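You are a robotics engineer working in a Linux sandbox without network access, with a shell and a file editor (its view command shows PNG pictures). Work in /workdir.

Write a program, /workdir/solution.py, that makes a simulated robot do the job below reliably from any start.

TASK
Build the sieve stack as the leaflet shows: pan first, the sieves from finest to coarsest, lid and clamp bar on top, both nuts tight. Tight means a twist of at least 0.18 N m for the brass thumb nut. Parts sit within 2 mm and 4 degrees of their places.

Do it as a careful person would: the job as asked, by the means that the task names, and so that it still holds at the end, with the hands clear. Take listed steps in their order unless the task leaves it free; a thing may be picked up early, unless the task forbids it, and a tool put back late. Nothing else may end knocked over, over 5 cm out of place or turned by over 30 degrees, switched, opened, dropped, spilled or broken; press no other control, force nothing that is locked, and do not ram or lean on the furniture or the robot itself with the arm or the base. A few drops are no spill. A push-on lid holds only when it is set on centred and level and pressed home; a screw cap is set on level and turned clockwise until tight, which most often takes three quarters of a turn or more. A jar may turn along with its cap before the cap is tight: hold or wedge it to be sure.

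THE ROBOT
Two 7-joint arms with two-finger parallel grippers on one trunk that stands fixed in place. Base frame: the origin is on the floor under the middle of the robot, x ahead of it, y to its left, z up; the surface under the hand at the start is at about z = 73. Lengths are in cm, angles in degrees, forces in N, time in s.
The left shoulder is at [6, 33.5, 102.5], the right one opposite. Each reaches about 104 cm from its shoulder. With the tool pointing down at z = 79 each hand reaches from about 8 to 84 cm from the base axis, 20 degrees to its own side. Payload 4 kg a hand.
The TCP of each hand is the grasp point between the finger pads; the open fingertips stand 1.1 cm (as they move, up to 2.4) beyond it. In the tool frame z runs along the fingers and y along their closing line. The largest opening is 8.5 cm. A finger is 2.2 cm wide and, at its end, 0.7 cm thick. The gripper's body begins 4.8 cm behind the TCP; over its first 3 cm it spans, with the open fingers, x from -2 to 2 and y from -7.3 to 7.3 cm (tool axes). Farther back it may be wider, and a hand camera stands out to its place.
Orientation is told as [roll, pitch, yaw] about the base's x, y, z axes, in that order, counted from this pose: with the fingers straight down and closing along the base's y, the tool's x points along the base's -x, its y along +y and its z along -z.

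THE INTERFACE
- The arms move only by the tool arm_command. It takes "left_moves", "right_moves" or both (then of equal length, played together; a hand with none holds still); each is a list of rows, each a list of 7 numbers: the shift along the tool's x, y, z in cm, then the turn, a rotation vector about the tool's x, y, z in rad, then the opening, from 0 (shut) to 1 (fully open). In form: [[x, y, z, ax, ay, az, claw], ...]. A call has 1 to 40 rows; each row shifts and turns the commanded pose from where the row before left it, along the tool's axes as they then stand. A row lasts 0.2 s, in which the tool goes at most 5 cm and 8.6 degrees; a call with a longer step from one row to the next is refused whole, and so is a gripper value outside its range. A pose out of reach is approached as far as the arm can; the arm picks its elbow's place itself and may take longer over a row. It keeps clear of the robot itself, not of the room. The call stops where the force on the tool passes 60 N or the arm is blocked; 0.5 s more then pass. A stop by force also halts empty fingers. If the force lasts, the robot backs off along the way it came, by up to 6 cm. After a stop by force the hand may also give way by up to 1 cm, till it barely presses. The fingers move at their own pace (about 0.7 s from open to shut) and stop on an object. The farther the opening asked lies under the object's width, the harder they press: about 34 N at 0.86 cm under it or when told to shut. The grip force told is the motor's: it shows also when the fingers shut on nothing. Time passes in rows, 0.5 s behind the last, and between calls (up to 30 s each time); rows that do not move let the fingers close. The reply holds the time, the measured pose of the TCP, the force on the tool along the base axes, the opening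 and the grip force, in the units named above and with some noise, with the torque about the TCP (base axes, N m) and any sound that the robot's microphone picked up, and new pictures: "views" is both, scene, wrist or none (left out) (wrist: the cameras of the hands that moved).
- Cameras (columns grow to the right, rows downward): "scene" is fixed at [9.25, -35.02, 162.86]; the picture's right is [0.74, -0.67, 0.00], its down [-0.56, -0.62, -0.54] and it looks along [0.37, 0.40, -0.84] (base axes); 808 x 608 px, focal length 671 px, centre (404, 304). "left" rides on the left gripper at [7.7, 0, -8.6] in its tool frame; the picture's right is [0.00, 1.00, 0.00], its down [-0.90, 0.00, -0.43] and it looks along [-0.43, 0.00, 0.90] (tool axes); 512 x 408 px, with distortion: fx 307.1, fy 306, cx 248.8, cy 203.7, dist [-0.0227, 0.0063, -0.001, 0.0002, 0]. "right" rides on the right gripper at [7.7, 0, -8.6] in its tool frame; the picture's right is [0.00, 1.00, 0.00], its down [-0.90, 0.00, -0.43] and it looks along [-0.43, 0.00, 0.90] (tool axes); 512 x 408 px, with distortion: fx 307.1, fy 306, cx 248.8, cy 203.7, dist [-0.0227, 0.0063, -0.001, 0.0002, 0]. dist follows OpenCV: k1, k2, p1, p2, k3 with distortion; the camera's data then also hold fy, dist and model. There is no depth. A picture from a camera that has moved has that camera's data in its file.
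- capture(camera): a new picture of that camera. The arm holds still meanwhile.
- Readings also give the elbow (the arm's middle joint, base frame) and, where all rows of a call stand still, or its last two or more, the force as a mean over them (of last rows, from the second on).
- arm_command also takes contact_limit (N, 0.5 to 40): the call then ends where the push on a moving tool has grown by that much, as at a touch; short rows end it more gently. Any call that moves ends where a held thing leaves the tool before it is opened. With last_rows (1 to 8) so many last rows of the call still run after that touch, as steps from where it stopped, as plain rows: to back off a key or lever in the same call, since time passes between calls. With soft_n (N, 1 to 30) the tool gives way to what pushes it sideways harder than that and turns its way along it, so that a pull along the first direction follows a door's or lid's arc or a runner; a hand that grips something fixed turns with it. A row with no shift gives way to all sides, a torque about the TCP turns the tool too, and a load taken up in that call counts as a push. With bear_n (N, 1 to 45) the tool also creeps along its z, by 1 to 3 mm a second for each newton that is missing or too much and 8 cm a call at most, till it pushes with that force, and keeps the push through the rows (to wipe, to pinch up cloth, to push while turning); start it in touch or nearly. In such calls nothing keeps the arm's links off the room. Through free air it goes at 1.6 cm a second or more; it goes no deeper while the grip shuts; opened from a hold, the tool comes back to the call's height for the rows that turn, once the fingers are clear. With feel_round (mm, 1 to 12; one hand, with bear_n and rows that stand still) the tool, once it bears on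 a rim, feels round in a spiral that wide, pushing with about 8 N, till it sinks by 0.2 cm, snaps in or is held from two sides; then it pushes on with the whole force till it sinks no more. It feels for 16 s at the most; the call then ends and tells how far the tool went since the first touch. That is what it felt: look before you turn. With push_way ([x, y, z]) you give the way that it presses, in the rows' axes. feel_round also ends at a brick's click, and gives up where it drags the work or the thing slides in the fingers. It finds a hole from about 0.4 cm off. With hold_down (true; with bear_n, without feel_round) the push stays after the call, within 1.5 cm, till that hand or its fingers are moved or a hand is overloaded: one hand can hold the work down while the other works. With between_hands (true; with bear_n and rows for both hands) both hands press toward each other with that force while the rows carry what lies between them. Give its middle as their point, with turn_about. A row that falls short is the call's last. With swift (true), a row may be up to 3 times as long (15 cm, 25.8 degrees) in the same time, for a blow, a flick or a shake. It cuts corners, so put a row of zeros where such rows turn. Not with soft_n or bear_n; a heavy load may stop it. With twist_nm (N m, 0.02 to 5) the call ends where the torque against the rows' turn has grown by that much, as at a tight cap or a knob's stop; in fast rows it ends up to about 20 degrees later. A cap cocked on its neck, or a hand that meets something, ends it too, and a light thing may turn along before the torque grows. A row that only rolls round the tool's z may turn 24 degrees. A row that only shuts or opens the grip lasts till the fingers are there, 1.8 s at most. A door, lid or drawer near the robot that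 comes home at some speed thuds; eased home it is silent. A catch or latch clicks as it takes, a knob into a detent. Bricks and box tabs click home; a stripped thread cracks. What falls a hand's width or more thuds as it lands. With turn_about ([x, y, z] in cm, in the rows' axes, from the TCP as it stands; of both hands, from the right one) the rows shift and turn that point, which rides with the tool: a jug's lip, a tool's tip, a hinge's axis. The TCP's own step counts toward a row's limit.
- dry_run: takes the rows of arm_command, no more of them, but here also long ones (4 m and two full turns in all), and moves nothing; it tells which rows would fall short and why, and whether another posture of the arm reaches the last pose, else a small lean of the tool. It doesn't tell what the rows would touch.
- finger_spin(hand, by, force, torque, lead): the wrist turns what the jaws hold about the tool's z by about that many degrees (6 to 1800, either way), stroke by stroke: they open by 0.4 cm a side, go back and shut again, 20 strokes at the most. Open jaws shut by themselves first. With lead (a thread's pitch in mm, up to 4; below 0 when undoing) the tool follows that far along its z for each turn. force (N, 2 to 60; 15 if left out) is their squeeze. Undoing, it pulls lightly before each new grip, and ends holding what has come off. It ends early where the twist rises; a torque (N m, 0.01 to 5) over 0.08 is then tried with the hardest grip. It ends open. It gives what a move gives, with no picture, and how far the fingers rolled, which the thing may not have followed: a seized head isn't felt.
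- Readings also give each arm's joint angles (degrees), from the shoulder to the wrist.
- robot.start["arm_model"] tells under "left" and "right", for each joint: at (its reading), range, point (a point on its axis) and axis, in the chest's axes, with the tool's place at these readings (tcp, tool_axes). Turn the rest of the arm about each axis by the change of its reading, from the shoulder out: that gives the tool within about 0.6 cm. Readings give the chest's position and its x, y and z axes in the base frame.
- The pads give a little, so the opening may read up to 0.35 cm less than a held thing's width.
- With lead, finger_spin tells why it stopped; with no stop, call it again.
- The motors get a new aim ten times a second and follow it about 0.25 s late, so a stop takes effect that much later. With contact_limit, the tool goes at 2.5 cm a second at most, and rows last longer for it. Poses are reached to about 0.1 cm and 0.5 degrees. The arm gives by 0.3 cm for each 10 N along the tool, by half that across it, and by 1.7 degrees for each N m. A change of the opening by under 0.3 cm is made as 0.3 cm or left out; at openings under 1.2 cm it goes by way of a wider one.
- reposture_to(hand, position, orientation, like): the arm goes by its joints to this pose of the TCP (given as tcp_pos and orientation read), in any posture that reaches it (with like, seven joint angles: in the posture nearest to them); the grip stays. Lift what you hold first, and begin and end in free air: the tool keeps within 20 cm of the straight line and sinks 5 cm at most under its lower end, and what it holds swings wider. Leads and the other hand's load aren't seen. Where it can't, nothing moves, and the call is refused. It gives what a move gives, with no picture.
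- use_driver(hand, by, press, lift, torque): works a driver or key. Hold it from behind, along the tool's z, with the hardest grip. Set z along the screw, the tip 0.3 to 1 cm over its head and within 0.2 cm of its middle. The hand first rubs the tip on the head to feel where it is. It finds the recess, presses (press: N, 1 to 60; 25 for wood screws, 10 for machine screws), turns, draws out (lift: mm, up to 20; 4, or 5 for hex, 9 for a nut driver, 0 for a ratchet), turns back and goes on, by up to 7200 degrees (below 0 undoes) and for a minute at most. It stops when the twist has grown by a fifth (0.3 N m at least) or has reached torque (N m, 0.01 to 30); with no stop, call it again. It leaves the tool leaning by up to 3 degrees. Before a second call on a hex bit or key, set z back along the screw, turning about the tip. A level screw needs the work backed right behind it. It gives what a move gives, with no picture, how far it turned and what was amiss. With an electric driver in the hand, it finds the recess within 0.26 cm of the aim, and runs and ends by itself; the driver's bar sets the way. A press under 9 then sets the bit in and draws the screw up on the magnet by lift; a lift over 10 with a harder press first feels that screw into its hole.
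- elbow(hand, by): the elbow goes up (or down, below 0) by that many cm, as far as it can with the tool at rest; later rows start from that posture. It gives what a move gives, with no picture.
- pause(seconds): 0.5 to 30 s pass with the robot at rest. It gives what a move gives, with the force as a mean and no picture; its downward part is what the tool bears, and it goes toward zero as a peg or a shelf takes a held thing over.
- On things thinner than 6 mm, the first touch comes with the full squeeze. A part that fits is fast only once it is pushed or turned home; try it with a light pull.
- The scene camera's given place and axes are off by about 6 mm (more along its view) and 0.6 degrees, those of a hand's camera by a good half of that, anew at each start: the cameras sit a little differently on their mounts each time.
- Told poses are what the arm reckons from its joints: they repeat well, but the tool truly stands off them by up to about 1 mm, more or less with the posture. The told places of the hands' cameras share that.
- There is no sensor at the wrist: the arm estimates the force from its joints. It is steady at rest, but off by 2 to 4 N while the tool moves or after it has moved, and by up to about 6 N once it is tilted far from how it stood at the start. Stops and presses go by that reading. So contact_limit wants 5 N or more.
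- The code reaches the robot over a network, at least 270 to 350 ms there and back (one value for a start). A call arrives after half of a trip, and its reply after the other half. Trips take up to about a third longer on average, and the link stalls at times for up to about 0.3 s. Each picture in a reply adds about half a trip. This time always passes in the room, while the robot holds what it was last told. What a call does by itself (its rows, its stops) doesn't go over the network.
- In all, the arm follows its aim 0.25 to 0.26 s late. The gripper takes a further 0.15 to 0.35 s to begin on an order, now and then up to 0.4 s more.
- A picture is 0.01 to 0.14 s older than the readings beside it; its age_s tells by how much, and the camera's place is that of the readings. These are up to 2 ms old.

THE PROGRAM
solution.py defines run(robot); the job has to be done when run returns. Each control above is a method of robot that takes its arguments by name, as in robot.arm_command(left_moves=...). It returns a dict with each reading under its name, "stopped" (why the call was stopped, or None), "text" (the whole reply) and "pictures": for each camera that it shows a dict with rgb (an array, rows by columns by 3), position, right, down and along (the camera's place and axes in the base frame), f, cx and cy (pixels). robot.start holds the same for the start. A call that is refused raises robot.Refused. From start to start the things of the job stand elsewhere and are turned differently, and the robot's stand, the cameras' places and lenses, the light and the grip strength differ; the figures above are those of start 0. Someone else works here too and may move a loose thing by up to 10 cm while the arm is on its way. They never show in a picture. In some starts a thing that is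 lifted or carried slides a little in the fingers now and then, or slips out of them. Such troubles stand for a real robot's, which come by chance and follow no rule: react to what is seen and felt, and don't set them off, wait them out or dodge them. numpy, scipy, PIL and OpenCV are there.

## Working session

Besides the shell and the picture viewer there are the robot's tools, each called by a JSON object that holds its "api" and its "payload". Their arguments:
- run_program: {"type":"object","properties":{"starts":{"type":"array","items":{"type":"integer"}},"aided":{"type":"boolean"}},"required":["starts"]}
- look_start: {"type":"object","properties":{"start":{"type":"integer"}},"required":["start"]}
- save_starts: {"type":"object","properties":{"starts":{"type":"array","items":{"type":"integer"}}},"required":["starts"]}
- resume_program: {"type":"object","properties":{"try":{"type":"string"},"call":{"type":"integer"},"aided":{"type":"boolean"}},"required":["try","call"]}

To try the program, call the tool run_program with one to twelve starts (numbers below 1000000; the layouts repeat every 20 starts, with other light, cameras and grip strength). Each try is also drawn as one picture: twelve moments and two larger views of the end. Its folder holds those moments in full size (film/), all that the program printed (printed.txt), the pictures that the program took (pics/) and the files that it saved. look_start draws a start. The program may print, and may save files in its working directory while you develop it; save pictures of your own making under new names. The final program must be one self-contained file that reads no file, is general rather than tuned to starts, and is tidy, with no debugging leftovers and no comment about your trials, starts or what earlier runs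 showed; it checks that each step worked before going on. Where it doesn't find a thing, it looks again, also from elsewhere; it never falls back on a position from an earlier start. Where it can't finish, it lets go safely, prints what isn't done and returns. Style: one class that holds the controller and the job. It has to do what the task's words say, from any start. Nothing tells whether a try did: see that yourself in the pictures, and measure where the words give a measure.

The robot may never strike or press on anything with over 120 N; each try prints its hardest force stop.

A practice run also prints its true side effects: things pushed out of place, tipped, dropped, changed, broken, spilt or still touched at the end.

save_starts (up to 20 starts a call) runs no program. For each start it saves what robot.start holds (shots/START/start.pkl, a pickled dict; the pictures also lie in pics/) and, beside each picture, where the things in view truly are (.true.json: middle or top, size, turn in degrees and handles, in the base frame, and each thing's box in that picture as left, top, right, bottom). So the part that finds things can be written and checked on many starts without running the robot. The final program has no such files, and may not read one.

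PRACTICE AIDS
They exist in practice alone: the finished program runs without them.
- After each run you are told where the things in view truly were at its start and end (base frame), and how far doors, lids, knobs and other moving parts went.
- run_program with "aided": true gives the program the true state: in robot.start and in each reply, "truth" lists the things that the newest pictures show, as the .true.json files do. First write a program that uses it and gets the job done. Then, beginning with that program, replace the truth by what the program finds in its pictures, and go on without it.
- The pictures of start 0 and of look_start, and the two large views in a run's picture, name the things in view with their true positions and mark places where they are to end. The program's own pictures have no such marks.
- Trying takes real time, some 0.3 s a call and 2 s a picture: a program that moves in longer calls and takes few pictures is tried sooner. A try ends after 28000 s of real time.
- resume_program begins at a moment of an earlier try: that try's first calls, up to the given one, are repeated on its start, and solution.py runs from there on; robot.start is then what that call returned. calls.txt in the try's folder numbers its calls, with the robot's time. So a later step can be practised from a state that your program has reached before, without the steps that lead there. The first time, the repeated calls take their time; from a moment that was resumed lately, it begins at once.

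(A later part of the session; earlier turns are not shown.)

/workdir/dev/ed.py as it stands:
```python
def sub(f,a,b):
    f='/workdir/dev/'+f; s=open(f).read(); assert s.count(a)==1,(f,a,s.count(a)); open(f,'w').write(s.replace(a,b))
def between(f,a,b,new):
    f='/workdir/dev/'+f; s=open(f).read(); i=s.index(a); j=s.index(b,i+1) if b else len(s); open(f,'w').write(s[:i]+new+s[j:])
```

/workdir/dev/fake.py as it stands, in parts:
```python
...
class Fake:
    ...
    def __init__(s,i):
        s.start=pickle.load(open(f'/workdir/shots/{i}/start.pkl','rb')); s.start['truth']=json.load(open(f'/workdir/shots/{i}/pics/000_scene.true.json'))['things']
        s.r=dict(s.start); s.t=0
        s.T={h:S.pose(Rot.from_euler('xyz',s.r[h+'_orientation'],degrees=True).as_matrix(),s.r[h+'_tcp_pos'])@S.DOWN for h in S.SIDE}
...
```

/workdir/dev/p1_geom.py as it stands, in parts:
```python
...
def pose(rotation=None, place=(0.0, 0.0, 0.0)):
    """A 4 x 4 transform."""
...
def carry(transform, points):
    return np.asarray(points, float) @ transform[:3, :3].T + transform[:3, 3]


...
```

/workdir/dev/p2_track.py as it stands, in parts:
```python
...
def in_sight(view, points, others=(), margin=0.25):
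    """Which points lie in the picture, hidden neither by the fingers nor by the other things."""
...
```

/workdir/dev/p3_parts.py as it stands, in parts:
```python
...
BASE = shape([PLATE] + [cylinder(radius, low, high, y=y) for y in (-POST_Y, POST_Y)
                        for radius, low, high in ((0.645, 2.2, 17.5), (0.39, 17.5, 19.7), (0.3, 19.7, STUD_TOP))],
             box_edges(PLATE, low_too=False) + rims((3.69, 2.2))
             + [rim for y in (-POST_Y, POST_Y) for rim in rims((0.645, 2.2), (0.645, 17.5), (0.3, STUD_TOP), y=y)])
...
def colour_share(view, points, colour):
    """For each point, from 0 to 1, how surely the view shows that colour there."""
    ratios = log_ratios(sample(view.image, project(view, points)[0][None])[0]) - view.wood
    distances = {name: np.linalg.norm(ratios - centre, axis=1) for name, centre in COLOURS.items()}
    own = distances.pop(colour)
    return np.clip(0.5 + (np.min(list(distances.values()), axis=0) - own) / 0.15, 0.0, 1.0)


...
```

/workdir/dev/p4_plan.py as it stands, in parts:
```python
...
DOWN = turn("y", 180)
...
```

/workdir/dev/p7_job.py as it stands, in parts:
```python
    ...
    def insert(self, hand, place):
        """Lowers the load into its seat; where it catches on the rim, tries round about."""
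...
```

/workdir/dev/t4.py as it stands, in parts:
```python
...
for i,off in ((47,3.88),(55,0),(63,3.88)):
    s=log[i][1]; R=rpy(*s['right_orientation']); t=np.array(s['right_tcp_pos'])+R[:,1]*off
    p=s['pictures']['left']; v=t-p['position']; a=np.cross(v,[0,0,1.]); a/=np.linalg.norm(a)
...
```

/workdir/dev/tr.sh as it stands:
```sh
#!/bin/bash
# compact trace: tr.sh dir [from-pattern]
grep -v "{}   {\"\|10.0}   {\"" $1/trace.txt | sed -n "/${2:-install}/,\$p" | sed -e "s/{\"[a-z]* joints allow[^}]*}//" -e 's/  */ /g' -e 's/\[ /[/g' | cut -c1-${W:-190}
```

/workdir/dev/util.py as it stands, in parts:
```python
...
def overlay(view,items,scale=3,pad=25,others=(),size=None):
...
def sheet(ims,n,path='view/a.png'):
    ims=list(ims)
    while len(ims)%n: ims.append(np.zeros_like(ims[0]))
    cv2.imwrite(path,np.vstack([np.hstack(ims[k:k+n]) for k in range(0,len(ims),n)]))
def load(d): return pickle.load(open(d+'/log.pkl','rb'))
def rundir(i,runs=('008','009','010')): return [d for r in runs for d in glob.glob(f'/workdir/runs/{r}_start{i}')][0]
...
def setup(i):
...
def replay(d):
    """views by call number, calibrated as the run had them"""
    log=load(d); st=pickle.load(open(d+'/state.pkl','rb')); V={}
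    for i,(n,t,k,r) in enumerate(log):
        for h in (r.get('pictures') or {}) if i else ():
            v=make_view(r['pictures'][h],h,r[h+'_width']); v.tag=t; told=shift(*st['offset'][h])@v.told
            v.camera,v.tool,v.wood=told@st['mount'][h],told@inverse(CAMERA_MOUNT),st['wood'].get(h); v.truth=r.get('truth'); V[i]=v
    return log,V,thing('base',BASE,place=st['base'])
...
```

```bash
cd /workdir; W=215 dev/tr.sh runs/012_start0 "install left nut" | sed 's/stopped in row//; s/the force on the tool changed by as much as was asked.*as far/CL/'; W=215 dev/tr.sh runs/012_start8 "install right nut"
```

```text
 174 360 install left nut
 174 360 pick_up left nut
 180 370 track True first 0.63 last 0.62 at [16.4 25.9 0.5] tilt 22.0 | true [16.4 25.9 0.5] tilt 22 err [0. -0. -0.]
 180 370 plan left slant 15 lean 15 direct False
 182 376 track True first 0.55 last 0.62 at [16.41 25.9 0.5 ] tilt 21.9 | true [16.4 25.9 0.5] tilt 22 err [0.01 -0. -0. ]
 184 380 track True first 0.47 last 0.59 at [16.4 25.89 0.5 ] tilt 22.6 | true [16.4 25.9 0.5] tilt 22 err [0. -0.01 -0. ]
 186 383 check_grip True w3.00 sc 0.36/0.41 grip [-0.28 0. 2.91] lean 15.4 at [16.45 25.96 4.5 ] tilt 22.1 | true [16.4 26. 4.4] tilt 23 err [0.05 -0.04 0.1 ]
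 186 383 set_aside left nut left
 188 387 check_grip True w3.00 sc 0.41/0.44 grip [-0.28 0. 2.91] lean 15.5 at [2.54 23.45 2.84] tilt 0.1 | true [2.5 23.5 2.8] tilt 1 err [0.04 -0.05 0.04]
 190 388 > arm_command {'contact_limit': 7.0} STOP  7 (left hand): CL along as th {'stopped in 
 190 391 check_grip True w3.00 sc 0.45/0.47 grip [-0.29 0. 2.91] lean 16.0 at [2.52 23.54 1.09] tilt 0.6 | true [2.5 23.6 1. ] tilt 1 err [0.02 -0.06 0.09]
 190 391 lower height 0.09
 192 394 search left nut
 196 403 find left nut True 0.58 at [2.53 23.53 1.03] tilt 3.6 | true [2.5 23.6 1. ] tilt 0 err [0.03 -0.07 0.03]
 196 403 pick_up left nut
 200 412 track True first 0.57 last 0.57 at [2.53 23.57 1. ] tilt 0.0 | true [2.5 23.6 1. ] tilt 0 err [0.03 -0.03 0. ]
 200 412 plan left slant 0 lean 0 direct True
 202 416 track True first 0.56 last 0.56 at [2.53 23.57 1. ] tilt 0.0 | true [2.5 23.6 1. ] tilt 0 err [0.03 -0.03 0. ]
 204 420 track True first 0.49 last 0.53 at [2.53 23.55 1. ] tilt 0.0 | true [2.5 23.6 1. ] tilt 0 err [0.03 -0.05 -0. ]
 206 423 check_grip True w3.05 sc 0.57/0.59 grip [-0. 0. 2.92] lean 0.2 at [2.57 23.59 4.89] tilt 0.4 | true [2.5 23.6 4.9] tilt 0 err [0.07 -0.01 -0.01]
 208 430 check_grip True w3.05 sc 0.62/0.62 grip [0.01 0.01 2.91] lean 0.1 at [0.07 6.44 22.29] tilt 0.2 | true [0.1 6.5 22.3] tilt 0 err [-0.03 -0.06 -0.01]
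 208 430 start_thread left nut left
 210 432 > arm_command {'bear_n': 8.0, 'feel_round': 3.0} {'the left tool went since the first touch': [-0.1, 0.05, -0.09]} F [-1.9, 0.7, 7.4] w 3.05 p [48.43, 10.49, 96.27]
 211 450 > arm_command {'bear_n': 5.0} F [1.9, -1.5, 3.9] w 3.05 p [48.41, 10.46, 96.19]
 212 456 > arm_command {'contact_limit': 6.0} STOP  6 (left hand): CL along as th {'stopped in 
 213 459 tighten left nut left
 216 462 > finger_spin {'by': 1800, 'lead': 1.25, 'torque': 0.3} {'fingers rolled': 820.0, 'strokes': 6} F [-0.1, 1.0, 1.4] w 4.56 p [48.4, 10.45, 96.01]
 217 526 > finger_spin {'by': 1800, 'lead': 1.25, 'torque': 0.3} {'fingers rolled': 720.0, 'strokes': 5} F [-0.9, 1.6, 1.2] w 4.65 p [48.39, 10.51, 95.83]
 218 588 > finger_spin {'by': 1800, 'lead': 1.25, 'torque': 0.3} STOP the twist at the wrist rose to the torque asked for {'fingers rolled': 424.0, 'strokes': 5} F [-0.9, 1.1, -0.3] w 4.59 p [48.39, 10.44, 95.73]
 220 644 sits_at True [-0.12 0.02 -0. ] 0.0 0.49; [-0.14 0.08 -0.17] 5.5 0.53; at [0.02 6.4 19.7 ] tilt 0.0 | true [0. 6.4 19.7] tilt 0 err [0.02 -0. 0. ]
 220 644 install right nut
 220 644 pick_up right nut
 226 655 track True first 0.27 last 0.64 at [17.11 -35.25 0.5 ] tilt 90.0 | true [17.2 -35.4 0.5] tilt 91 err [-0.09 0.15 -0. ]
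 226 655 plan right slant 75 lean 15 direct False
 228 661 track True first 0.71 last 0.61 at [17.11 -35.22 0.43] tilt 90.6 | true [17.2 -35.4 0.5] tilt 91 err [-0.09 0.18 -0.07]
 230 665 track True first 0.60 last 0.61 at [17.15 -35.22 0.49] tilt 90.0 | true [17.2 -35.4 0.5] tilt 91 err [-0.05 0.18 -0.01]
 232 669 check_grip True w2.97 sc 0.58/0.60 grip [-1.29 -0. 2.19] lean 74.8 at [17.08 -35.18 4.43] tilt 90.7 | true [17.1 -35.3 4.5] tilt 91 err [-0.02 0.12 -0.07]
 232 669 set_aside right nut right
 234 676 check_grip True w2.97 sc 0.56/0.57 grip [-1.28 -0. 2.17] lean 74.7 at [2.45 -23.55 3.1 ] tilt 15.0 | true [2.5 -23.7 3. ] tilt 15 err [-0.05 0.15 0.1 ]
 236 678 > arm_command {'contact_limit': 7.0} STOP  7 (right hand): CL along as t {'stopped in 
 236 680 check_grip True w2.97 sc 0.56/0.57 grip [-1.25 -0.01 2.14] lean 74.6 at [2.41 -23.55 1.45] tilt 14.9 | true [2.4 -23.6 1.4] tilt 15 err [0.01 0.05 0.05]
 236 680 lower height 0.10
 238 684 search right nut
 242 691 find right nut True 0.60 at [2.38 -23.71 1. ] tilt 0.0 | true [2.5 -23.8 1. ] tilt 0 err [-0.12 0.09 -0. ]
 242 691 pick_up right nut
 246 699 track True first 0.61 last 0.57 at [2.46 -23.69 1. ] tilt 0.0 | true [2.5 -23.8 1. ] tilt 0 err [-0.04 0.11 -0. ]
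 246 699 plan right slant 0 lean 0 direct True
 248 704 track True first 0.58 last 0.57 at [2.46 -23.7 1. ] tilt 0.0 | true [2.5 -23.8 1. ] tilt 0 err [-0.04 0.1 -0. ]
 250 708 track True first 0.58 last 0.56 at [2.47 -23.71 1. ] tilt 0.0 | true [2.5 -23.8 1. ] tilt 0 err [-0.03 0.09 -0. ]
 252 712 check_grip True w2.97 sc 0.65/0.66 grip [-0. -0. 2.85] lean 0.4 at [2.5 -23.72 4.98] tilt 0.5 | true [2.6 -23.8 5. ] tilt 0 err [-0.1 0.08 -0.02]
 254 719 check_grip True w2.97 sc 0.60/0.61 grip [0.01 -0. 2.85] lean 0.3 at [0. -6.33 22.15] tilt 0.1 | true [0.1 -6.4 22.1] tilt 0 err [-0.1 0.07 0.05]
 254 719 start_thread right nut right
 256 721 > arm_command {'bear_n': 8.0, 'feel_round': 3.0} {'the right tool went since the first touch': [0.22, -0.53, -0.03]} F [-9.5, 0.6, 5.7] w 2.97 p [48.59, -2.79, 96.35]
 257 739 > arm_command {'bear_n': 5.0} F [-7.6, 0.7, 3.2] w 2.97 p [48.5, -2.78, 96.22]
 258 745 > arm_command {'contact_limit': 6.0} STOP  2 (right hand): CL along as t {'stopped in 
 259 747 tighten right nut right
 262 750 > finger_spin {'by': 1800, 'lead': 1.25, 'torque': 0.3} {'fingers rolled': 810.0, 'strokes': 6} F [-0.3, -2.6, -3.1] w 4.48 p [48.49, -2.81, 95.95]
 263 813 > finger_spin {'by': 1800, 'lead': 1.25, 'torque': 0.3} {'fingers rolled': 720.0, 'strokes': 5} F [0.2, -1.9, -1.1] w 4.48 p [48.52, -2.77, 95.73]
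 264 874 > finger_spin {'by': 1800, 'lead': 1.25, 'torque': 0.3} STOP the twist at the wrist rose to the torque asked for {'fingers rolled': 450.0, 'strokes': 5} F [0.8, -1.9, -2.9] w 4.48 p [48.5, -2.8, 95.56]
 266 933 sits_at True [-0.05 -0.02 0. ] 0.0 0.18; [0.05 -0.48 -0.25] 5.0 0.57; at [-0.02 -6.4 19.7 ] tilt 0.0 | true [-0.6 -6.3 19.7] tilt 0 err [0.58 -0.1 -0. ]
 266 933 withdraw 
 268 937 end wall 2052
 172 548 install right nut
 172 548 pick_up right nut
 178 558 track True first 0.61 last 0.65 at [9.92 -35.64 1. ] tilt 0.0 | true [9.1 -36.1 1. ] tilt 0 err [0.82 0.46 -0. ]
 178 558 plan right slant 0 lean 0 direct True
 180 565 track True first 0.59 last 0.57 at [9.92 -35.71 0.92] tilt 0.6 | true [9.1 -36.1 1. ] tilt 0 err [0.82 0.39 -0.08]
 182 569 track True first 0.64 last 0.55 at [9.91 -35.69 0.95] tilt 0.6 | true [9.1 -36.1 1. ] tilt 0 err [0.81 0.41 -0.05]
 184 572 check_grip True w2.95 sc 0.59/0.59 grip [0. -0. 2.84] lean 0.3 at [9.87 -35.7 4.92] tilt 0.3 | true [9.1 -36.1 4.9] tilt 0 err [0.77 0.4 0.02]
 186 580 check_grip True w2.95 sc 0.59/0.59 grip [-0.01 0. 2.85] lean 0.8 at [-0.06 -6.47 22.31] tilt 0.3 | true [-0.8 -6.9 22.3] tilt 0 err [0.74 0.43 0.01]
 186 580 start_thread right nut right
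 188 581 > arm_command {'bear_n': 8.0, 'feel_round': 3.0} {'the right tool went since the first touch': [0.09, -0.3, -0.01]} F [-0.4, -1.9, 8.4] w 2.95 p [53.52, -2.6, 96.66]
 189 599 > arm_command {'bear_n': 5.0} F [-0.5, -0.7, 4.3] w 2.95 p [53.33, -2.67, 96.66]
 192 608 > arm_command {} {'right hand out of reach, approached as far as the arm can': 'row 14 (row 14: joint 6, 7 at its end (1 is at the shoulder); short by 0.1 cm and 7.0 degrees)'} F [-1.7, -1.5, 0.3] w 2.95 p 
 192 612 check_grip True w2.95 sc 0.62/0.63 grip [0. -0. 2.83] lean 1.1 at [-0.17 -6.71 22.26] tilt 1.1 | true [-0.8 -7.2 22.3] tilt 0 err [0.63 0.49 -0.04]
 193 612 > arm_command {} {'right hand out of reach, approached as far as the arm can': 'row 1 (row 1: joint 6, 7 at its end (1 is at the shoulder); short by 0.2 cm and 8.0 degrees)'} F [-1.0, -2.0, -0.2] w 2.95 p [
 194 614 > arm_command {'bear_n': 8.0, 'feel_round': 3.0} STOP stopped in row 3 (right hand): it sank and bears again, or is held from two sides; the commanded pose is now the measured one {'the right tool went sinc
 195 622 > arm_command {'bear_n': 5.0} {'right hand out of reach, approached as far as the arm can': 'row 1 (row 1: joint 6, 7 at its end (1 is at the shoulder); short by 0.0 cm and 6.0 degrees)'} F [-1.1, -1.7, -0.
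 198 626 > arm_command {} {'right hand out of reach, approached as far as the arm can': 'row 1 (row 1: joint 6, 7 at its end (1 is at the shoulder); short by 0.4 cm and 8.0 degrees)'} F [-3.5, -0.9, 0.4] w 2.95 p [5
 198 627 check_grip True w2.95 sc 0.62/0.62 grip [-0.01 -0. 2.83] lean 1.3 at [-0.65 -7.05 21.12] tilt 1.5 | true [-1.3 -7.5 21.2] tilt 1 err [0.65 0.45 -0.08]
 199 627 > arm_command {} {'right hand out of reach, approached as far as the arm can': 'row 1 (row 1: joint 6, 7 at its end (1 is at the shoulder); short by 0.2 cm and 7.0 degrees)'} F [-2.9, -1.5, 0.9] w 2.95 p [5
 200 628 > arm_command {'bear_n': 8.0, 'feel_round': 3.0} {'the right tool went since the first touch': [-0.14, 0.24, 0.0]} F [-4.7, -2.2, 8.3] w 2.95 p [52.69, -2.73, 95.51]
 201 647 > arm_command {'bear_n': 5.0} {'right hand out of reach, approached as far as the arm can': 'row 1 (row 1: joint 6, 7 at its end (1 is at the shoulder); short by 0.0 cm and 3.0 degrees)'} F [-1.7, -0.4, 6.0
 203 651 > arm_command {} {'right hand out of reach, approached as far as the arm can': 'row 1 (row 1: joint 6, 7 at its end (1 is at the shoulder); short by 1.0 cm and 0.0 degrees)'} F [-0.7, -0.7, 0.3] w 2.95 p [5
 204 652 > arm_command {} {'right hand out of reach, approached as far as the arm can': 'row 1 (row 1: joint 6, 7 at its end (1 is at the shoulder); short by 0.4 cm and 7.0 degrees)'} F [-0.4, -0.7, 0.8] w 2.95 p [5
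 204 653 check_grip True w2.95 sc 0.58/0.59 grip [-0.01 0. 2.83] lean 1.5 at [-0.72 -7. 19.9 ] tilt 2.1 | true [-1.3 -7.4 20. ] tilt 1 err [0.58 0.4 -0.1 ]
 204 653 set_aside right nut right
 206 659 check_grip True w2.95 sc 0.67/0.67 grip [-0.01 -0. 2.82] lean 1.5 at [2.48 -23.54 2.83] tilt 0.4 | true [1.8 -23.9 2.9] tilt 1 err [0.68 0.36 -0.07]
 208 661 > arm_command {'contact_limit': 7.0} STOP stopped in row 8 (right hand): the force on the tool changed by as much as was asked; the commanded pose now lies on the row's line, as far along as t {'stopped in 
 208 663 check_grip True w2.95 sc 0.59/0.59 grip [-0. -0. 2.81] lean 1.4 at [2.56 -23.48 0.97] tilt 0.1 | true [1.9 -23.8 1. ] tilt 1 err [0.66 0.32 -0.03]
 208 663 lower height -0.03
 210 667 search right nut
 214 675 find right nut True 0.62 at [2.56 -23.44 0.93] tilt 1.6 | true [1.9 -23.8 1. ] tilt 0 err [0.66 0.36 -0.07]
 214 675 pick_up right nut
 218 684 track True first 0.58 last 0.58 at [2.52 -23.43 1. ] tilt 0.0 | true [1.9 -23.8 1. ] tilt 0 err [0.62 0.37 -0. ]
 218 684 plan right slant 0 lean 0 direct True
 220 692 track True first 0.56 last 0.52 at [2.55 -23.45 0.93] tilt 1.0 | true [1.9 -23.8 1. ] tilt 0 err [0.65 0.35 -0.07]
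 222 696 track True first 0.59 last 0.44 at [2.55 -23.47 0.91] tilt 0.4 | true [1.9 -23.8 1. ] tilt 0 err [0.65 0.33 -0.09]
 225 700 check_grip True w2.95 sc 0.66/0.67 grip [-0. -0. 2.82] lean 0.5 at [2.55 -23.52 4.96] tilt 1.1 | true [1.9 -23.9 5. ] tilt 0 err [0.65 0.38 -0.04]
 227 708 check_grip True w2.95 sc 0.58/0.58 grip [0.01 -0. 2.82] lean 0.5 at [0.02 -6.57 22.32] tilt 0.2 | true [-0.6 -6.9 22.3] tilt 1 err [0.62 0.33 0.02]
 227 708 start_thread right nut right
 229 709 > arm_command {'bear_n': 8.0, 'feel_round': 3.0} {'the right tool went since the first touch': [0.32, 0.01, 0.01]} F [-2.4, 2.6, 9.4] w 2.95 p [53.8, -2.3, 96.62]
 230 727 > arm_command {'bear_n': 5.0} F [-2.3, 1.0, 1.6] w 2.95 p [53.8, -2.58, 96.64]
 233 736 > arm_command {} {'right hand out of reach, approached as far as the arm can': 'row 14 (row 14: joint 6, 7 at its end (1 is at the shoulder); short by 0.1 cm and 7.0 degrees)'} F [0.8, -0.1, -0.1] w 2.95 p 
 233 740 check_grip True w2.95 sc 0.62/0.63 grip [0.01 -0.01 2.79] lean 0.8 at [0.06 -6.59 22.19] tilt 0.7 | true [-0.5 -6.9 22.3] tilt 1 err [0.56 0.31 -0.11]
 234 740 > arm_command {} {'right hand out of reach, approached as far as the arm can': 'row 1 (row 1: joint 6, 7 at its end (1 is at the shoulder); short by 0.2 cm and 8.0 degrees)'} F [-1.0, 0.1, 0.7] w 2.95 p [53
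 235 741 > arm_command {'bear_n': 8.0, 'feel_round': 3.0} {'right hand out of reach, approached as far as the arm can': 'row 3 (row 3: joint 6, 7 at its end (1 is at the shoulder); short by 0.0 cm and 0.0 degrees)',
 236 760 > arm_command {'bear_n': 5.0} {'right hand out of reach, approached as far as the arm can': 'row 1 (row 1: joint 6, 7 at its end (1 is at the shoulder); short by 0.0 cm and 6.0 degrees)'} F [2.0, 2.1, 8.6] 
 238 763 > arm_command {} {'right hand out of reach, approached as far as the arm can': 'row 1 (row 1: joint 6, 7 at its end (1 is at the shoulder); short by 0.9 cm and 0.0 degrees)'} F [-0.9, -0.2, -0.6] w 2.95 p [
 239 764 > arm_command {} {'right hand out of reach, approached as far as the arm can': 'row 1 (row 1: joint 6, 7 at its end (1 is at the shoulder); short by 0.3 cm and 7.0 degrees)'} F [-0.3, 0.6, 0.3] w 2.95 p [53
 239 765 check_grip True w2.95 sc 0.61/0.63 grip [0.01 -0. 2.79] lean 1.2 at [-0.19 -7.16 21.04] tilt 1.2 | true [-0.7 -7.5 21.1] tilt 2 err [0.51 0.34 -0.06]
 240 765 > arm_command {} {'right hand out of reach, approached as far as the arm can': 'row 1 (row 1: joint 6, 7 at its end (1 is at the shoulder); short by 0.2 cm and 7.0 degrees)'} F [-0.8, 0.4, 2.3] w 2.95 p [53
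 241 766 > arm_command {'bear_n': 8.0, 'feel_round': 3.0} STOP stopped in row 3 (right hand): it sank and bears again, or is held from two sides; the commanded pose is now the measured one {'the right tool went sinc
 242 774 > arm_command {'bear_n': 5.0} {'right hand out of reach, approached as far as the arm can': 'row 1 (row 1: joint 6, 7 at its end (1 is at the shoulder); short by 0.0 cm and 6.0 degrees)'} F [-1.0, -1.8, 1.6
 245 778 > arm_command {} {'right hand out of reach, approached as far as the arm can': 'row 1 (row 1: joint 6, 7 at its end (1 is at the shoulder); short by 0.4 cm and 8.0 degrees)'} F [-0.8, 0.3, -0.4] w 2.95 p [5
 245 779 check_grip True w2.95 sc 0.61/0.62 grip [-0.01 -0. 2.8 ] lean 1.4 at [-0.58 -7.31 21.12] tilt 2.4 | true [-1.1 -7.7 21.2] tilt 3 err [0.52 0.39 -0.08]
 245 779 set_aside right nut right
 247 785 check_grip True w2.95 sc 0.65/0.65 grip [-0. -0.01 2.78] lean 1.7 at [2.57 -23.39 2.8 ] tilt 0.4 | true [1.9 -23.7 2.9] tilt 1 err [0.67 0.31 -0.1 ]
 249 786 > arm_command {'contact_limit': 7.0} STOP stopped in row 8 (right hand): the force on the tool changed by as much as was asked; the commanded pose now lies on the row's line, as far along as t {'stopped in 
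 249 789 check_grip True w2.95 sc 0.60/0.60 grip [-0. -0.01 2.78] lean 1.7 at [2.44 -23.53 0.98] tilt 0.3 | true [1.8 -23.9 1. ] tilt 1 err [0.64 0.37 -0.02]
 249 789 lower height -0.02
 251 793 search right nut
 255 801 find right nut True 0.61 at [2.47 -23.45 1. ] tilt 0.0 | true [1.8 -23.9 1. ] tilt 0 err [0.67 0.45 -0. ]
 255 801 pick_up right nut
 259 810 track True first 0.54 last 0.58 at [2.46 -23.46 1. ] tilt 0.0 | true [1.8 -23.9 1. ] tilt 0 err [0.66 0.44 -0. ]
 259 810 plan right slant 0 lean 0 direct True
 261 818 track True first 0.59 last 0.51 at [2.47 -23.46 1. ] tilt 0.0 | true [1.8 -23.9 1. ] tilt 0 err [0.67 0.44 -0. ]
 263 822 track True first 0.59 last 0.45 at [2.48 -23.51 0.92] tilt 0.4 | true [1.8 -23.9 1. ] tilt 0 err [0.68 0.39 -0.08]
 266 826 check_grip True w2.95 sc 0.67/0.68 grip [0.04 -0. 2.87] lean 0.6 at [2.5 -23.53 4.93] tilt 0.4 | true [1.8 -23.9 5. ] tilt 0 err [0.7 0.37 -0.07]
 268 834 check_grip True w2.95 sc 0.57/0.58 grip [0.03 -0. 2.9 ] lean 0.7 at [0.06 -6.52 22.2 ] tilt 0.1 | true [-0.5 -6.9 22.2] tilt 1 err [0.56 0.38 -0. ]
 268 834 start_thread right nut right
 270 835 > arm_command {'bear_n': 8.0, 'feel_round': 3.0} {'the right tool went since the first touch': [0.37, 0.01, 0.0]} F [-1.8, 0.5, 8.5] w 2.95 p [53.94, -2.35, 96.71]
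 271 853 > arm_command {'bear_n': 5.0} F [-2.1, 0.6, 4.1] w 2.95 p [53.92, -2.51, 96.69]
 274 862 > arm_command {} {'right hand out of reach, approached as far as the arm can': 'row 14 (row 14: joint 6, 7 at its end (1 is at the shoulder); short by 0.1 cm and 7.0 degrees)'} F [-1.4, -0.2, 0.3] w 2.95 p 
 274 866 check_grip True w2.95 sc 0.63/0.65 grip [0.04 -0. 2.86] lean 0.9 at [0.08 -6.58 22.17] tilt 1.0 | true [-0.4 -6.9 22.2] tilt 0 err [0.48 0.32 -0.03]
 275 866 > arm_command {} {'right hand out of reach, approached as far as the arm can': 'row 1 (row 1: joint 6, 7 at its end (1 is at the shoulder); short by 0.2 cm and 8.0 degrees)'} F [-2.1, 0.9, 0.2] w 2.95 p [53
 276 867 > arm_command {'bear_n': 8.0, 'feel_round': 3.0} {'right hand out of reach, approached as far as the arm can': 'row 3 (row 3: joint 6, 7 at its end (1 is at the shoulder); short by 0.0 cm and 0.0 degrees)',
 277 885 > arm_command {'bear_n': 5.0} {'right hand out of reach, approached as far as the arm can': 'row 1 (row 1: joint 6, 7 at its end (1 is at the shoulder); short by 0.0 cm and 6.0 degrees)'} F [0.4, -0.4, 8.7]
 279 889 > arm_command {} {'right hand out of reach, approached as far as the arm can': 'row 1 (row 1: joint 6, 7 at its end (1 is at the shoulder); short by 1.0 cm and 0.0 degrees)'} F [-0.1, -2.0, -0.1] w 2.95 p [
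 280 891 > arm_command {} {'right hand out of reach, approached as far as the arm can': 'row 1 (row 1: joint 6, 7 at its end (1 is at the shoulder); short by 0.2 cm and 7.0 degrees)'} F [-0.9, 0.4, 0.2] w 2.95 p [53
 280 892 check_grip True w2.95 sc 0.65/0.65 grip [0.03 -0. 2.87] lean 1.0 at [-0.08 -7.22 20.93] tilt 1.2 | true [-0.6 -7.6 21. ] tilt 1 err [0.52 0.38 -0.07]
 281 892 > arm_command {} {'right hand out of reach, approached as far as the arm can': 'row 1 (row 1: joint 6, 7 at its end (1 is at the shoulder); short by 0.2 cm and 7.0 degrees)'} F [-0.5, 0.8, 0.5] w 2.95 p [53
 282 893 > arm_command {'bear_n': 8.0, 'feel_round': 3.0} STOP stopped in row 3 (right hand): it sank and bears again, or is held from two sides; the commanded pose is now the measured one {'the right tool went sinc
 283 901 > arm_command {'bear_n': 5.0} {'right hand out of reach, approached as far as the arm can': 'row 1 (row 1: joint 6, 7 at its end (1 is at the shoulder); short by 0.0 cm and 6.0 degrees)'} F [-0.9, -1.5, 1.6
 286 905 > arm_command {} {'right hand out of reach, approached as far as the arm can': 'row 1 (row 1: joint 6, 7 at its end (1 is at the shoulder); short by 0.4 cm and 8.0 degrees)'} F [-0.5, -0.8, 1.8] w 2.95 p [5
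 286 906 check_grip True w2.95 sc 0.65/0.65 grip [0.03 -0. 2.87] lean 1.2 at [-0.59 -7.29 21.19] tilt 2.7 | true [-1.1 -7.6 21.3] tilt 2 err [0.51 0.31 -0.11]
 286 906 set_aside right nut right
 288 912 check_grip True w2.95 sc 0.65/0.65 grip [0.03 -0. 2.87] lean 1.3 at [2.36 -23.45 2.72] tilt 0.3 | true [1.7 -23.8 2.8] tilt 0 err [0.66 0.35 -0.08]
 290 913 > arm_command {'contact_limit': 7.0} STOP stopped in row 8 (right hand): the force on the tool changed by as much as was asked; the commanded pose now lies on the row's line, as far along as t {'stopped in 
 290 916 check_grip True w2.95 sc 0.60/0.61 grip [0.03 -0. 2.87] lean 1.3 at [2.45 -23.45 0.97] tilt 0.2 | true [1.8 -23.8 1. ] tilt 1 err [0.65 0.35 -0.03]
 290 916 lower height -0.03
 292 920 search right nut
 296 928 find right nut True 0.62 at [2.47 -23.38 1. ] tilt 0.0 | true [1.8 -23.8 1. ] tilt 0 err [0.67 0.42 -0. ]
 296 928 pick_up right nut
 300 937 track True first 0.55 last 0.59 at [2.44 -23.39 1. ] tilt 0.0 | true [1.8 -23.8 1. ] tilt 0 err [0.64 0.41 -0. ]
 300 937 plan right slant 0 lean 0 direct True
 302 945 track True first 0.57 last 0.54 at [2.48 -23.42 0.92] tilt 1.0 | true [1.8 -23.8 1. ] tilt 0 err [0.68 0.38 -0.08]
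 304 949 track True first 0.57 last 0.47 at [2.46 -23.44 0.92] tilt 0.3 | true [1.8 -23.8 1. ] tilt 0 err [0.66 0.36 -0.08]
 306 952 check_grip True w2.95 sc 0.64/0.67 grip [0.1 -0. 2.81] lean 0.3 at [2.47 -23.43 4.95] tilt 1.0 | true [1.8 -23.8 5. ] tilt 0 err [0.67 0.37 -0.05]
 308 960 check_grip True w2.95 sc 0.60/0.60 grip [0.11 -0. 2.81] lean 0.3 at [0.02 -6.48 22.26] tilt 0.1 | true [-0.6 -6.9 22.3] tilt 1 err [0.62 0.42 -0.04]
 308 960 start_thread right nut right
 310 961 > arm_command {'bear_n': 8.0, 'feel_round': 3.0} {'the right tool went since the first touch': [0.32, 0.06, 0.01]} F [-2.1, 0.3, 7.7] w 2.95 p [53.83, -2.37, 96.6]
 311 979 > arm_command {'bear_n': 5.0} F [-2.3, -0.6, 3.9] w 2.95 p [53.72, -2.31, 96.62]
 314 988 > arm_command {} {'right hand out of reach, approached as far as the arm can': 'row 14 (row 14: joint 6, 7 at its end (1 is at the shoulder); short by 0.1 cm and 7.0 degrees)'} F [-1.8, -3.5, 0.1] w 2.95 p 
 314 992 check_grip True w2.95 sc 0.65/0.66 grip [0.12 -0. 2.77] lean 0.5 at [-0.11 -6.61 22.22] tilt 0.7 | true [-0.6 -7. 22.3] tilt 1 err [0.49 0.39 -0.08]
 315 992 > arm_command {} {'right hand out of reach, approached as far as the arm can': 'row 1 (row 1: joint 6, 7 at its end (1 is at the shoulder); short by 0.2 cm and 8.0 degrees)'} F [0.0, -3.1, 1.4] w 2.95 p [53
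 316 994 > arm_command {'bear_n': 8.0, 'feel_round': 3.0} {'right hand out of reach, approached as far as the arm can': 'row 3 (row 3: joint 6, 7 at its end (1 is at the shoulder); short by 0.0 cm and 0.0 degrees)',
 317 1012 > arm_command {'bear_n': 5.0} {'right hand out of reach, approached as far as the arm can': 'row 1 (row 1: joint 6, 7 at its end (1 is at the shoulder); short by 0.0 cm and 6.0 degrees)'} F [1.7, -0.7, 7.3
 318 1013 > arm_command {'contact_limit': 6.0} STOP stopped in row 2 (right hand): the force on the tool changed by as much as was asked; the commanded pose now lies on the row's line, as far along as t {'stopped in
 319 1015 tighten right nut right
 320 1015 > arm_command {} {'heard': 'thud'} F [-1.8, -1.9, -0.2] w 4.0 p [53.45, -2.92, 96.53]
 322 1018 > finger_spin {'by': 1800, 'lead': 1.25, 'torque': 0.3} STOP the jaws are shut, and hold nothing {'fingers rolled': 0.0, 'strokes': 0} F [-1.8, -1.9, -0.2] w 0.0 p [53.45, -2.92, 96.53]
 323 1021 > finger_spin {'by': 1800, 'lead': 1.25, 'torque': 0.3} STOP the jaws are shut, and hold nothing {'fingers rolled': 0.0, 'strokes': 0} F [-1.8, -1.9, -0.2] w 0.0 p [53.45, -2.92, 96.53]
 324 1023 > finger_spin {'by': 1800, 'lead': 1.25, 'torque': 0.3} STOP the jaws are shut, and hold nothing {'fingers rolled': 0.0, 'strokes': 0} F [-1.8, -2.0, -0.2] w 0.0 p [53.45, -2.92, 96.53]
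 325 1025 > finger_spin {'by': 1800, 'lead': 1.25, 'torque': 0.3} STOP the jaws are shut, and hold nothing {'fingers rolled': 0.0, 'strokes': 0} F [-1.7, -1.9, -0.2] w 0.0 p [53.45, -2.92, 96.53]
 326 1028 > finger_spin {'by': 1800, 'lead': 1.25, 'torque': 0.3} STOP the jaws are shut, and hold nothing {'fingers rolled': 0.0, 'strokes': 0} F [-1.9, -1.9, -0.1] w 0.0 p [53.45, -2.92, 96.53]
 327 1030 > finger_spin {'by': 1800, 'lead': 1.25, 'torque': 0.3} STOP the jaws are shut, and hold nothing {'fingers rolled': 0.0, 'strokes': 0} F [-1.8, -1.9, -0.1] w 0.0 p [53.45, -2.92, 96.53]
 328 1032 > finger_spin {'by': 1800, 'lead': 1.25, 'torque': 0.3} STOP the jaws are shut, and hold nothing {'fingers rolled': 0.0, 'strokes': 0} F [-1.8, -1.9, -0.1] w 0.0 p [53.45, -2.92, 96.53]
 328 1035 withdraw 
 330 1043 end wall 2611
```

View /workdir/runs/012_start0/film.png

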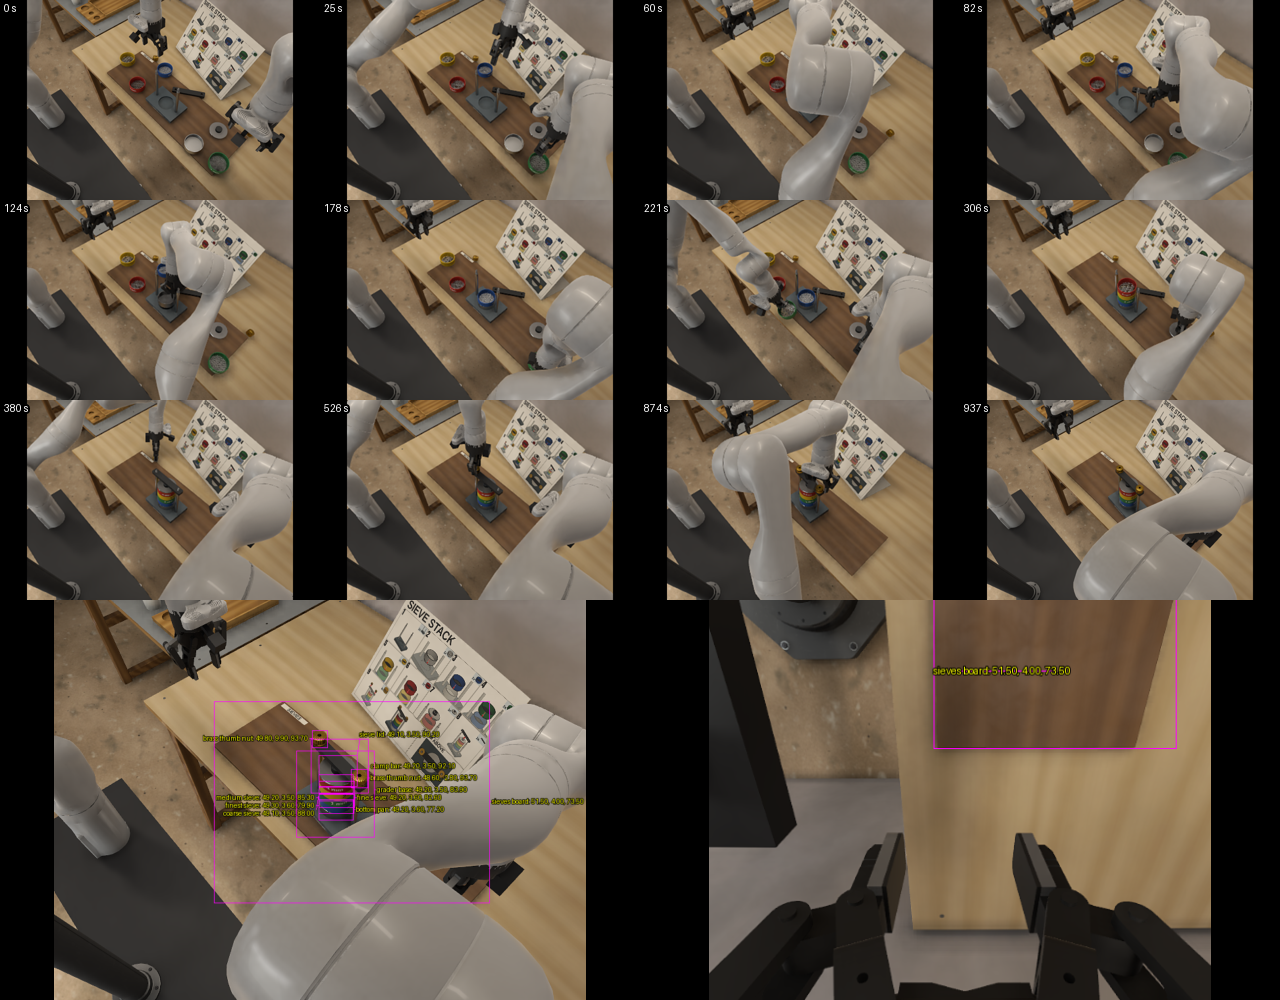

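```bash
cd /workdir
python3 - <<'E'
import sys; sys.path.insert(0,'/workdir/dev')
from util import *
log,V,base=replay('runs/012_start0')
hov=[i for i in V if V[i].tag and V[i].tag[0]=='bring']; print(hov,[V[i].tag[1] for i in hov])
ims=[overlay(V[i],[(BASE,base.pose)],2,None,size=(512,408)) for i in (hov[0],hov[3],hov[5],hov[6],208,254)]
sheet(ims,3)
E
dev/tr.sh runs/012_start4 "install right nut" | head -8; for s in 0 8 18 4; do grep -c "lower height" runs/012_start$s/trace.txt; grep "lower height" runs/012_start$s/trace.txt | awk '{printf "%s ",$5}'; echo; done
```

```text
[] []
 220 626 install right nut
 220 626 pick_up right nut
 226 637 track True first 0.62 last 0.53 at [4.23 -38.22 0.5 ] tilt 90.0 | true [3.5 -38.6 0.5] tilt 90 err [0.73 0.38 -0. ]
 226 637 plan right slant 45 lean 45 direct False
 228 637 > arm_command {} STOP stopped in row 16 (right hand): the arm was blocked; the commanded pose is now the measured one {'the right forearm leant on something, up to 22 N': '', 'stops
 228 642 travel FAILED to [59.16 -40.05 80.01]
 228 642 search right nut
 230 642 > arm_command {} {'stops so far': 1} F [0.3, -1.3, 0.2] w 8.53 p [58.87, -26.25, 93.85]
9
0.08 -0.00 -0.03 -0.01 -0.00 0.04 -0.03 0.09 0.10 
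10
0.11 0.05 0.02 0.02 -0.01 0.06 0.10 -0.03 -0.02 -0.03 
8
0.10 -0.04 -0.01 -0.01 -0.05 -0.23 0.06 0.29 
7
0.15 0.03 0.01 0.05 -0.02 0.04 -0.03 Traceback (most recent call last):
  File "<stdin>", line 5, in <module>
IndexError: list index out of range
```

View /workdir/view/a.png

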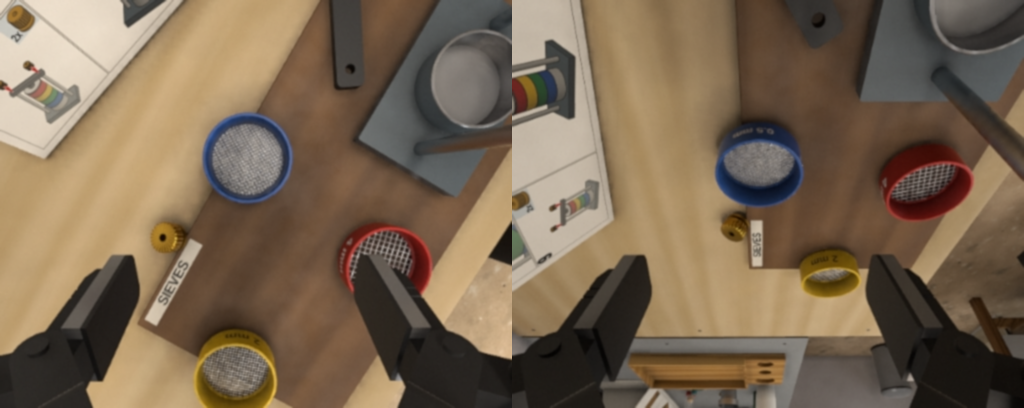

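```bash
cd /workdir && python3 - <<'E'
import sys; sys.path.insert(0,'/workdir/dev')
from util import *
log,V,base=replay('runs/012_start4')
for i,(n,t,k,r) in enumerate(log):
    if r.get('stopped') and 'blocked' in r['stopped']:
        T=pose(Rotation.from_euler('xyz',r['right_orientation'],degrees=True).as_matrix(),r['right_tcp_pos'])@DOWN
        print(i,r['right_tcp_pos'],r['right_orientation'],'elbow',r['right_elbow'],'wrist',carry(T,[0,0,-31]).round(1),[a for a in r if 'leant' in a])
print(base.pose[:3,3])
for i in (0,4,7,10):
    s=pickle.load(open(f'shots/{i}/start.pkl','rb')); print([t['name'] for t in json.load(open(f'shots/{i}/pics/000_scene.true.json'))['things']][9:])
import os; print(sorted(os.listdir('runs/012_start4/film')))
E
grep -i "side eff\|leant" runs/012_start4/printed.txt | head
```

```text
228 [58.93, -39.42, 82.59] [-3.3, -43.2, 108.7] elbow [40.19, -48.1, 121.79] wrist [ 64.  -60.1 105.2] ['the right forearm leant on something, up to 22 N']
238 [59.09, -38.97, 82.74] [-5.9, -43.9, 110.3] elbow [39.69, -48.88, 122.09] wrist [ 63.5 -60.1 105. ] ['the right forearm leant on something, up to 42 N']
258 [58.98, -38.85, 81.41] [-0.6, -44.8, 104.0] elbow [39.91, -49.89, 120.9] wrist [ 63.9 -60.1 103.4] ['the right forearm leant on something, up to 42 N']
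268 [59.37, -38.85, 80.96] [-0.8, -44.7, 103.9] elbow [40.1, -49.91, 120.39] wrist [ 64.2 -60.1 103. ] ['the right forearm leant on something, up to 30 N']
270 [59.31, -38.69, 82.3] [-1.2, -45.1, 104.3] elbow [39.81, -49.8, 121.09] wrist [ 64.1 -60.1 104.2] ['the right forearm leant on something, up to 24 N']
280 [59.13, -39.66, 82.38] [-7.3, -42.0, 114.2] elbow [39.3, -49.8, 121.88] wrist [ 64.  -60.  105.2] ['the right forearm leant on something, up to 21 N']
298 [59.39, -38.96, 82.48] [-1.9, -44.3, 105.1] elbow [39.41, -50.2, 121.49] wrist [ 64.  -60.1 104.7] ['the right forearm leant on something, up to 41 N']
[53.476  3.986 74.   ]
['grader base', 'sieves board', 'sieve stack leaflet']
['grader base', 'sieves board']
['grader base', 'sieves board', 'sieve stack leaflet']
['grader base', 'sieves board', 'sieve stack leaflet']
['00_0s.png', '01_25s.png', '02_48s.png', '03_82s.png', '04_124s.png', '05_157s.png', '06_201s.png', '07_249s.png', '08_314s.png', '09_443s.png', '10_659s.png', '11_816s.png']
```

View /workdir/shots/4/pics/000_scene.png

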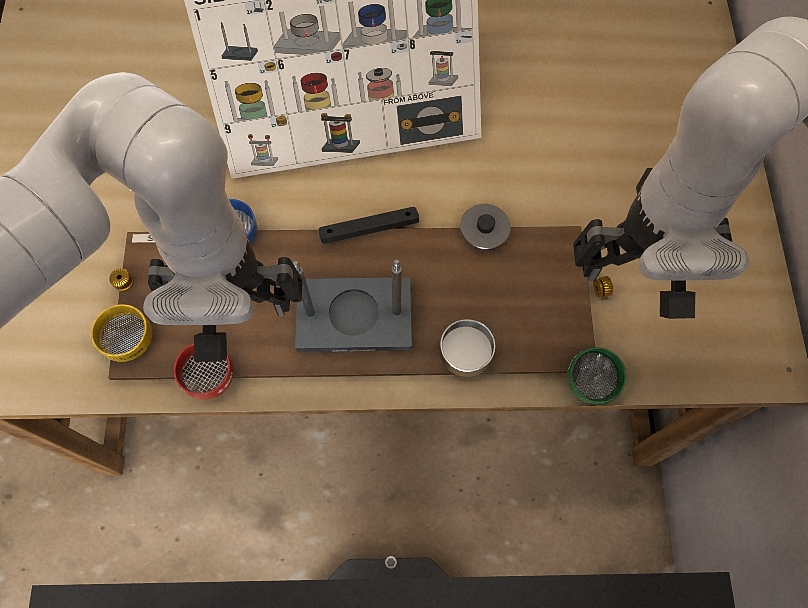

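```bash
cd /workdir && python3 - <<'E'
import sys; sys.path.insert(0,'/workdir/dev')
from util import *
out=[]
for i in range(20):
    V,T,base=setup(i); vs=[v for v in V if v.tag=='survey' and v.hand=='right']; b=base.pose[:3,3]
    ys=np.arange(-85,-45,.25); prof=[]
    for v in vs:
        for x in (-4,0,5,10):
            P=np.c_[np.full_like(ys,b[0]+x),b[1]+ys,np.full_like(ys,73)]; ok=in_sight(v,P); g=colour_share(v,P,'grey')
            prof.append(np.where(ok,g,np.nan))
    m=np.nanmean(prof,0); e=ys[np.nan_to_num(m)>.5]
    L=load(rundir(i)); el=min(r['right_elbow'][1] for n,t,k,r in L[1:] if 'right_elbow' in r)-b[1]
    out.append('%d:%s/%.0f'%(i,e.max() if len(e) else None,el))
print(*out)
for s in (0,8,18,4):
    log,V,base=replay(f'runs/012_start{s}'); E=[(r['right_elbow'][1]-base.pose[1,3],i,t) for i,(n,t,k,r) in enumerate(log) if 'right_elbow' in r and i]; print(s,min(E,key=lambda e:e[0]),max(r['left_elbow'][1]-base.pose[1,3] for n,t,k,r in log if 'left_elbow' in r))
log,V,base=replay('runs/012_start0')
hov=[i for i in V if V[i].tag and V[i].tag[0]=='travel' and V[i].tag[1]]; print(hov,[V[i].tag[1] for i in hov])
ims=[overlay(V[i],[(BASE,base.pose)],2,None,size=(512,408)) for i in (hov[0],hov[3],hov[5],hov[6],208,254)]
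sheet(ims,3)
E
```

```text
0:-68.25/-51 1:None/-34 2:None/-50 3:-68.5/-47 4:None/-52 5:None/-51 6:None/-51 7:None/-49 8:None/-51 9:None/-49 10:None/-48 11:None/-30 12:-68.25/-48 13:-68.5/-51 14:-68.0/-47 15:None/-48 16:None/-47 17:None/-50 18:None/-56 19:None/-31
0 (np.float64(-59.59677532955943), 238, ('set_aside', 'right nut')) 38.31322467044057
8 (np.float64(-55.33885539977635), 176, ('travel', None)) 41.33114460022365
18 (np.float64(-48.03658823719795), 1, ('reposture', None)) 44.37341176280206
4 (np.float64(-54.576180617304026), 290, ('travel', None)) 40.023819382695976
[62, 64, 78, 92, 112, 124, 140, 154, 170, 188, 208, 234, 254] ['pan', 'pan', 'finest sieve', 'fine sieve', 'fine sieve', 'medium sieve', 'coarse sieve', 'lid', 'clamp bar', 'left nut', 'left nut', 'right nut', 'right nut']<stdin>:11: RuntimeWarning: Mean of empty slice
```

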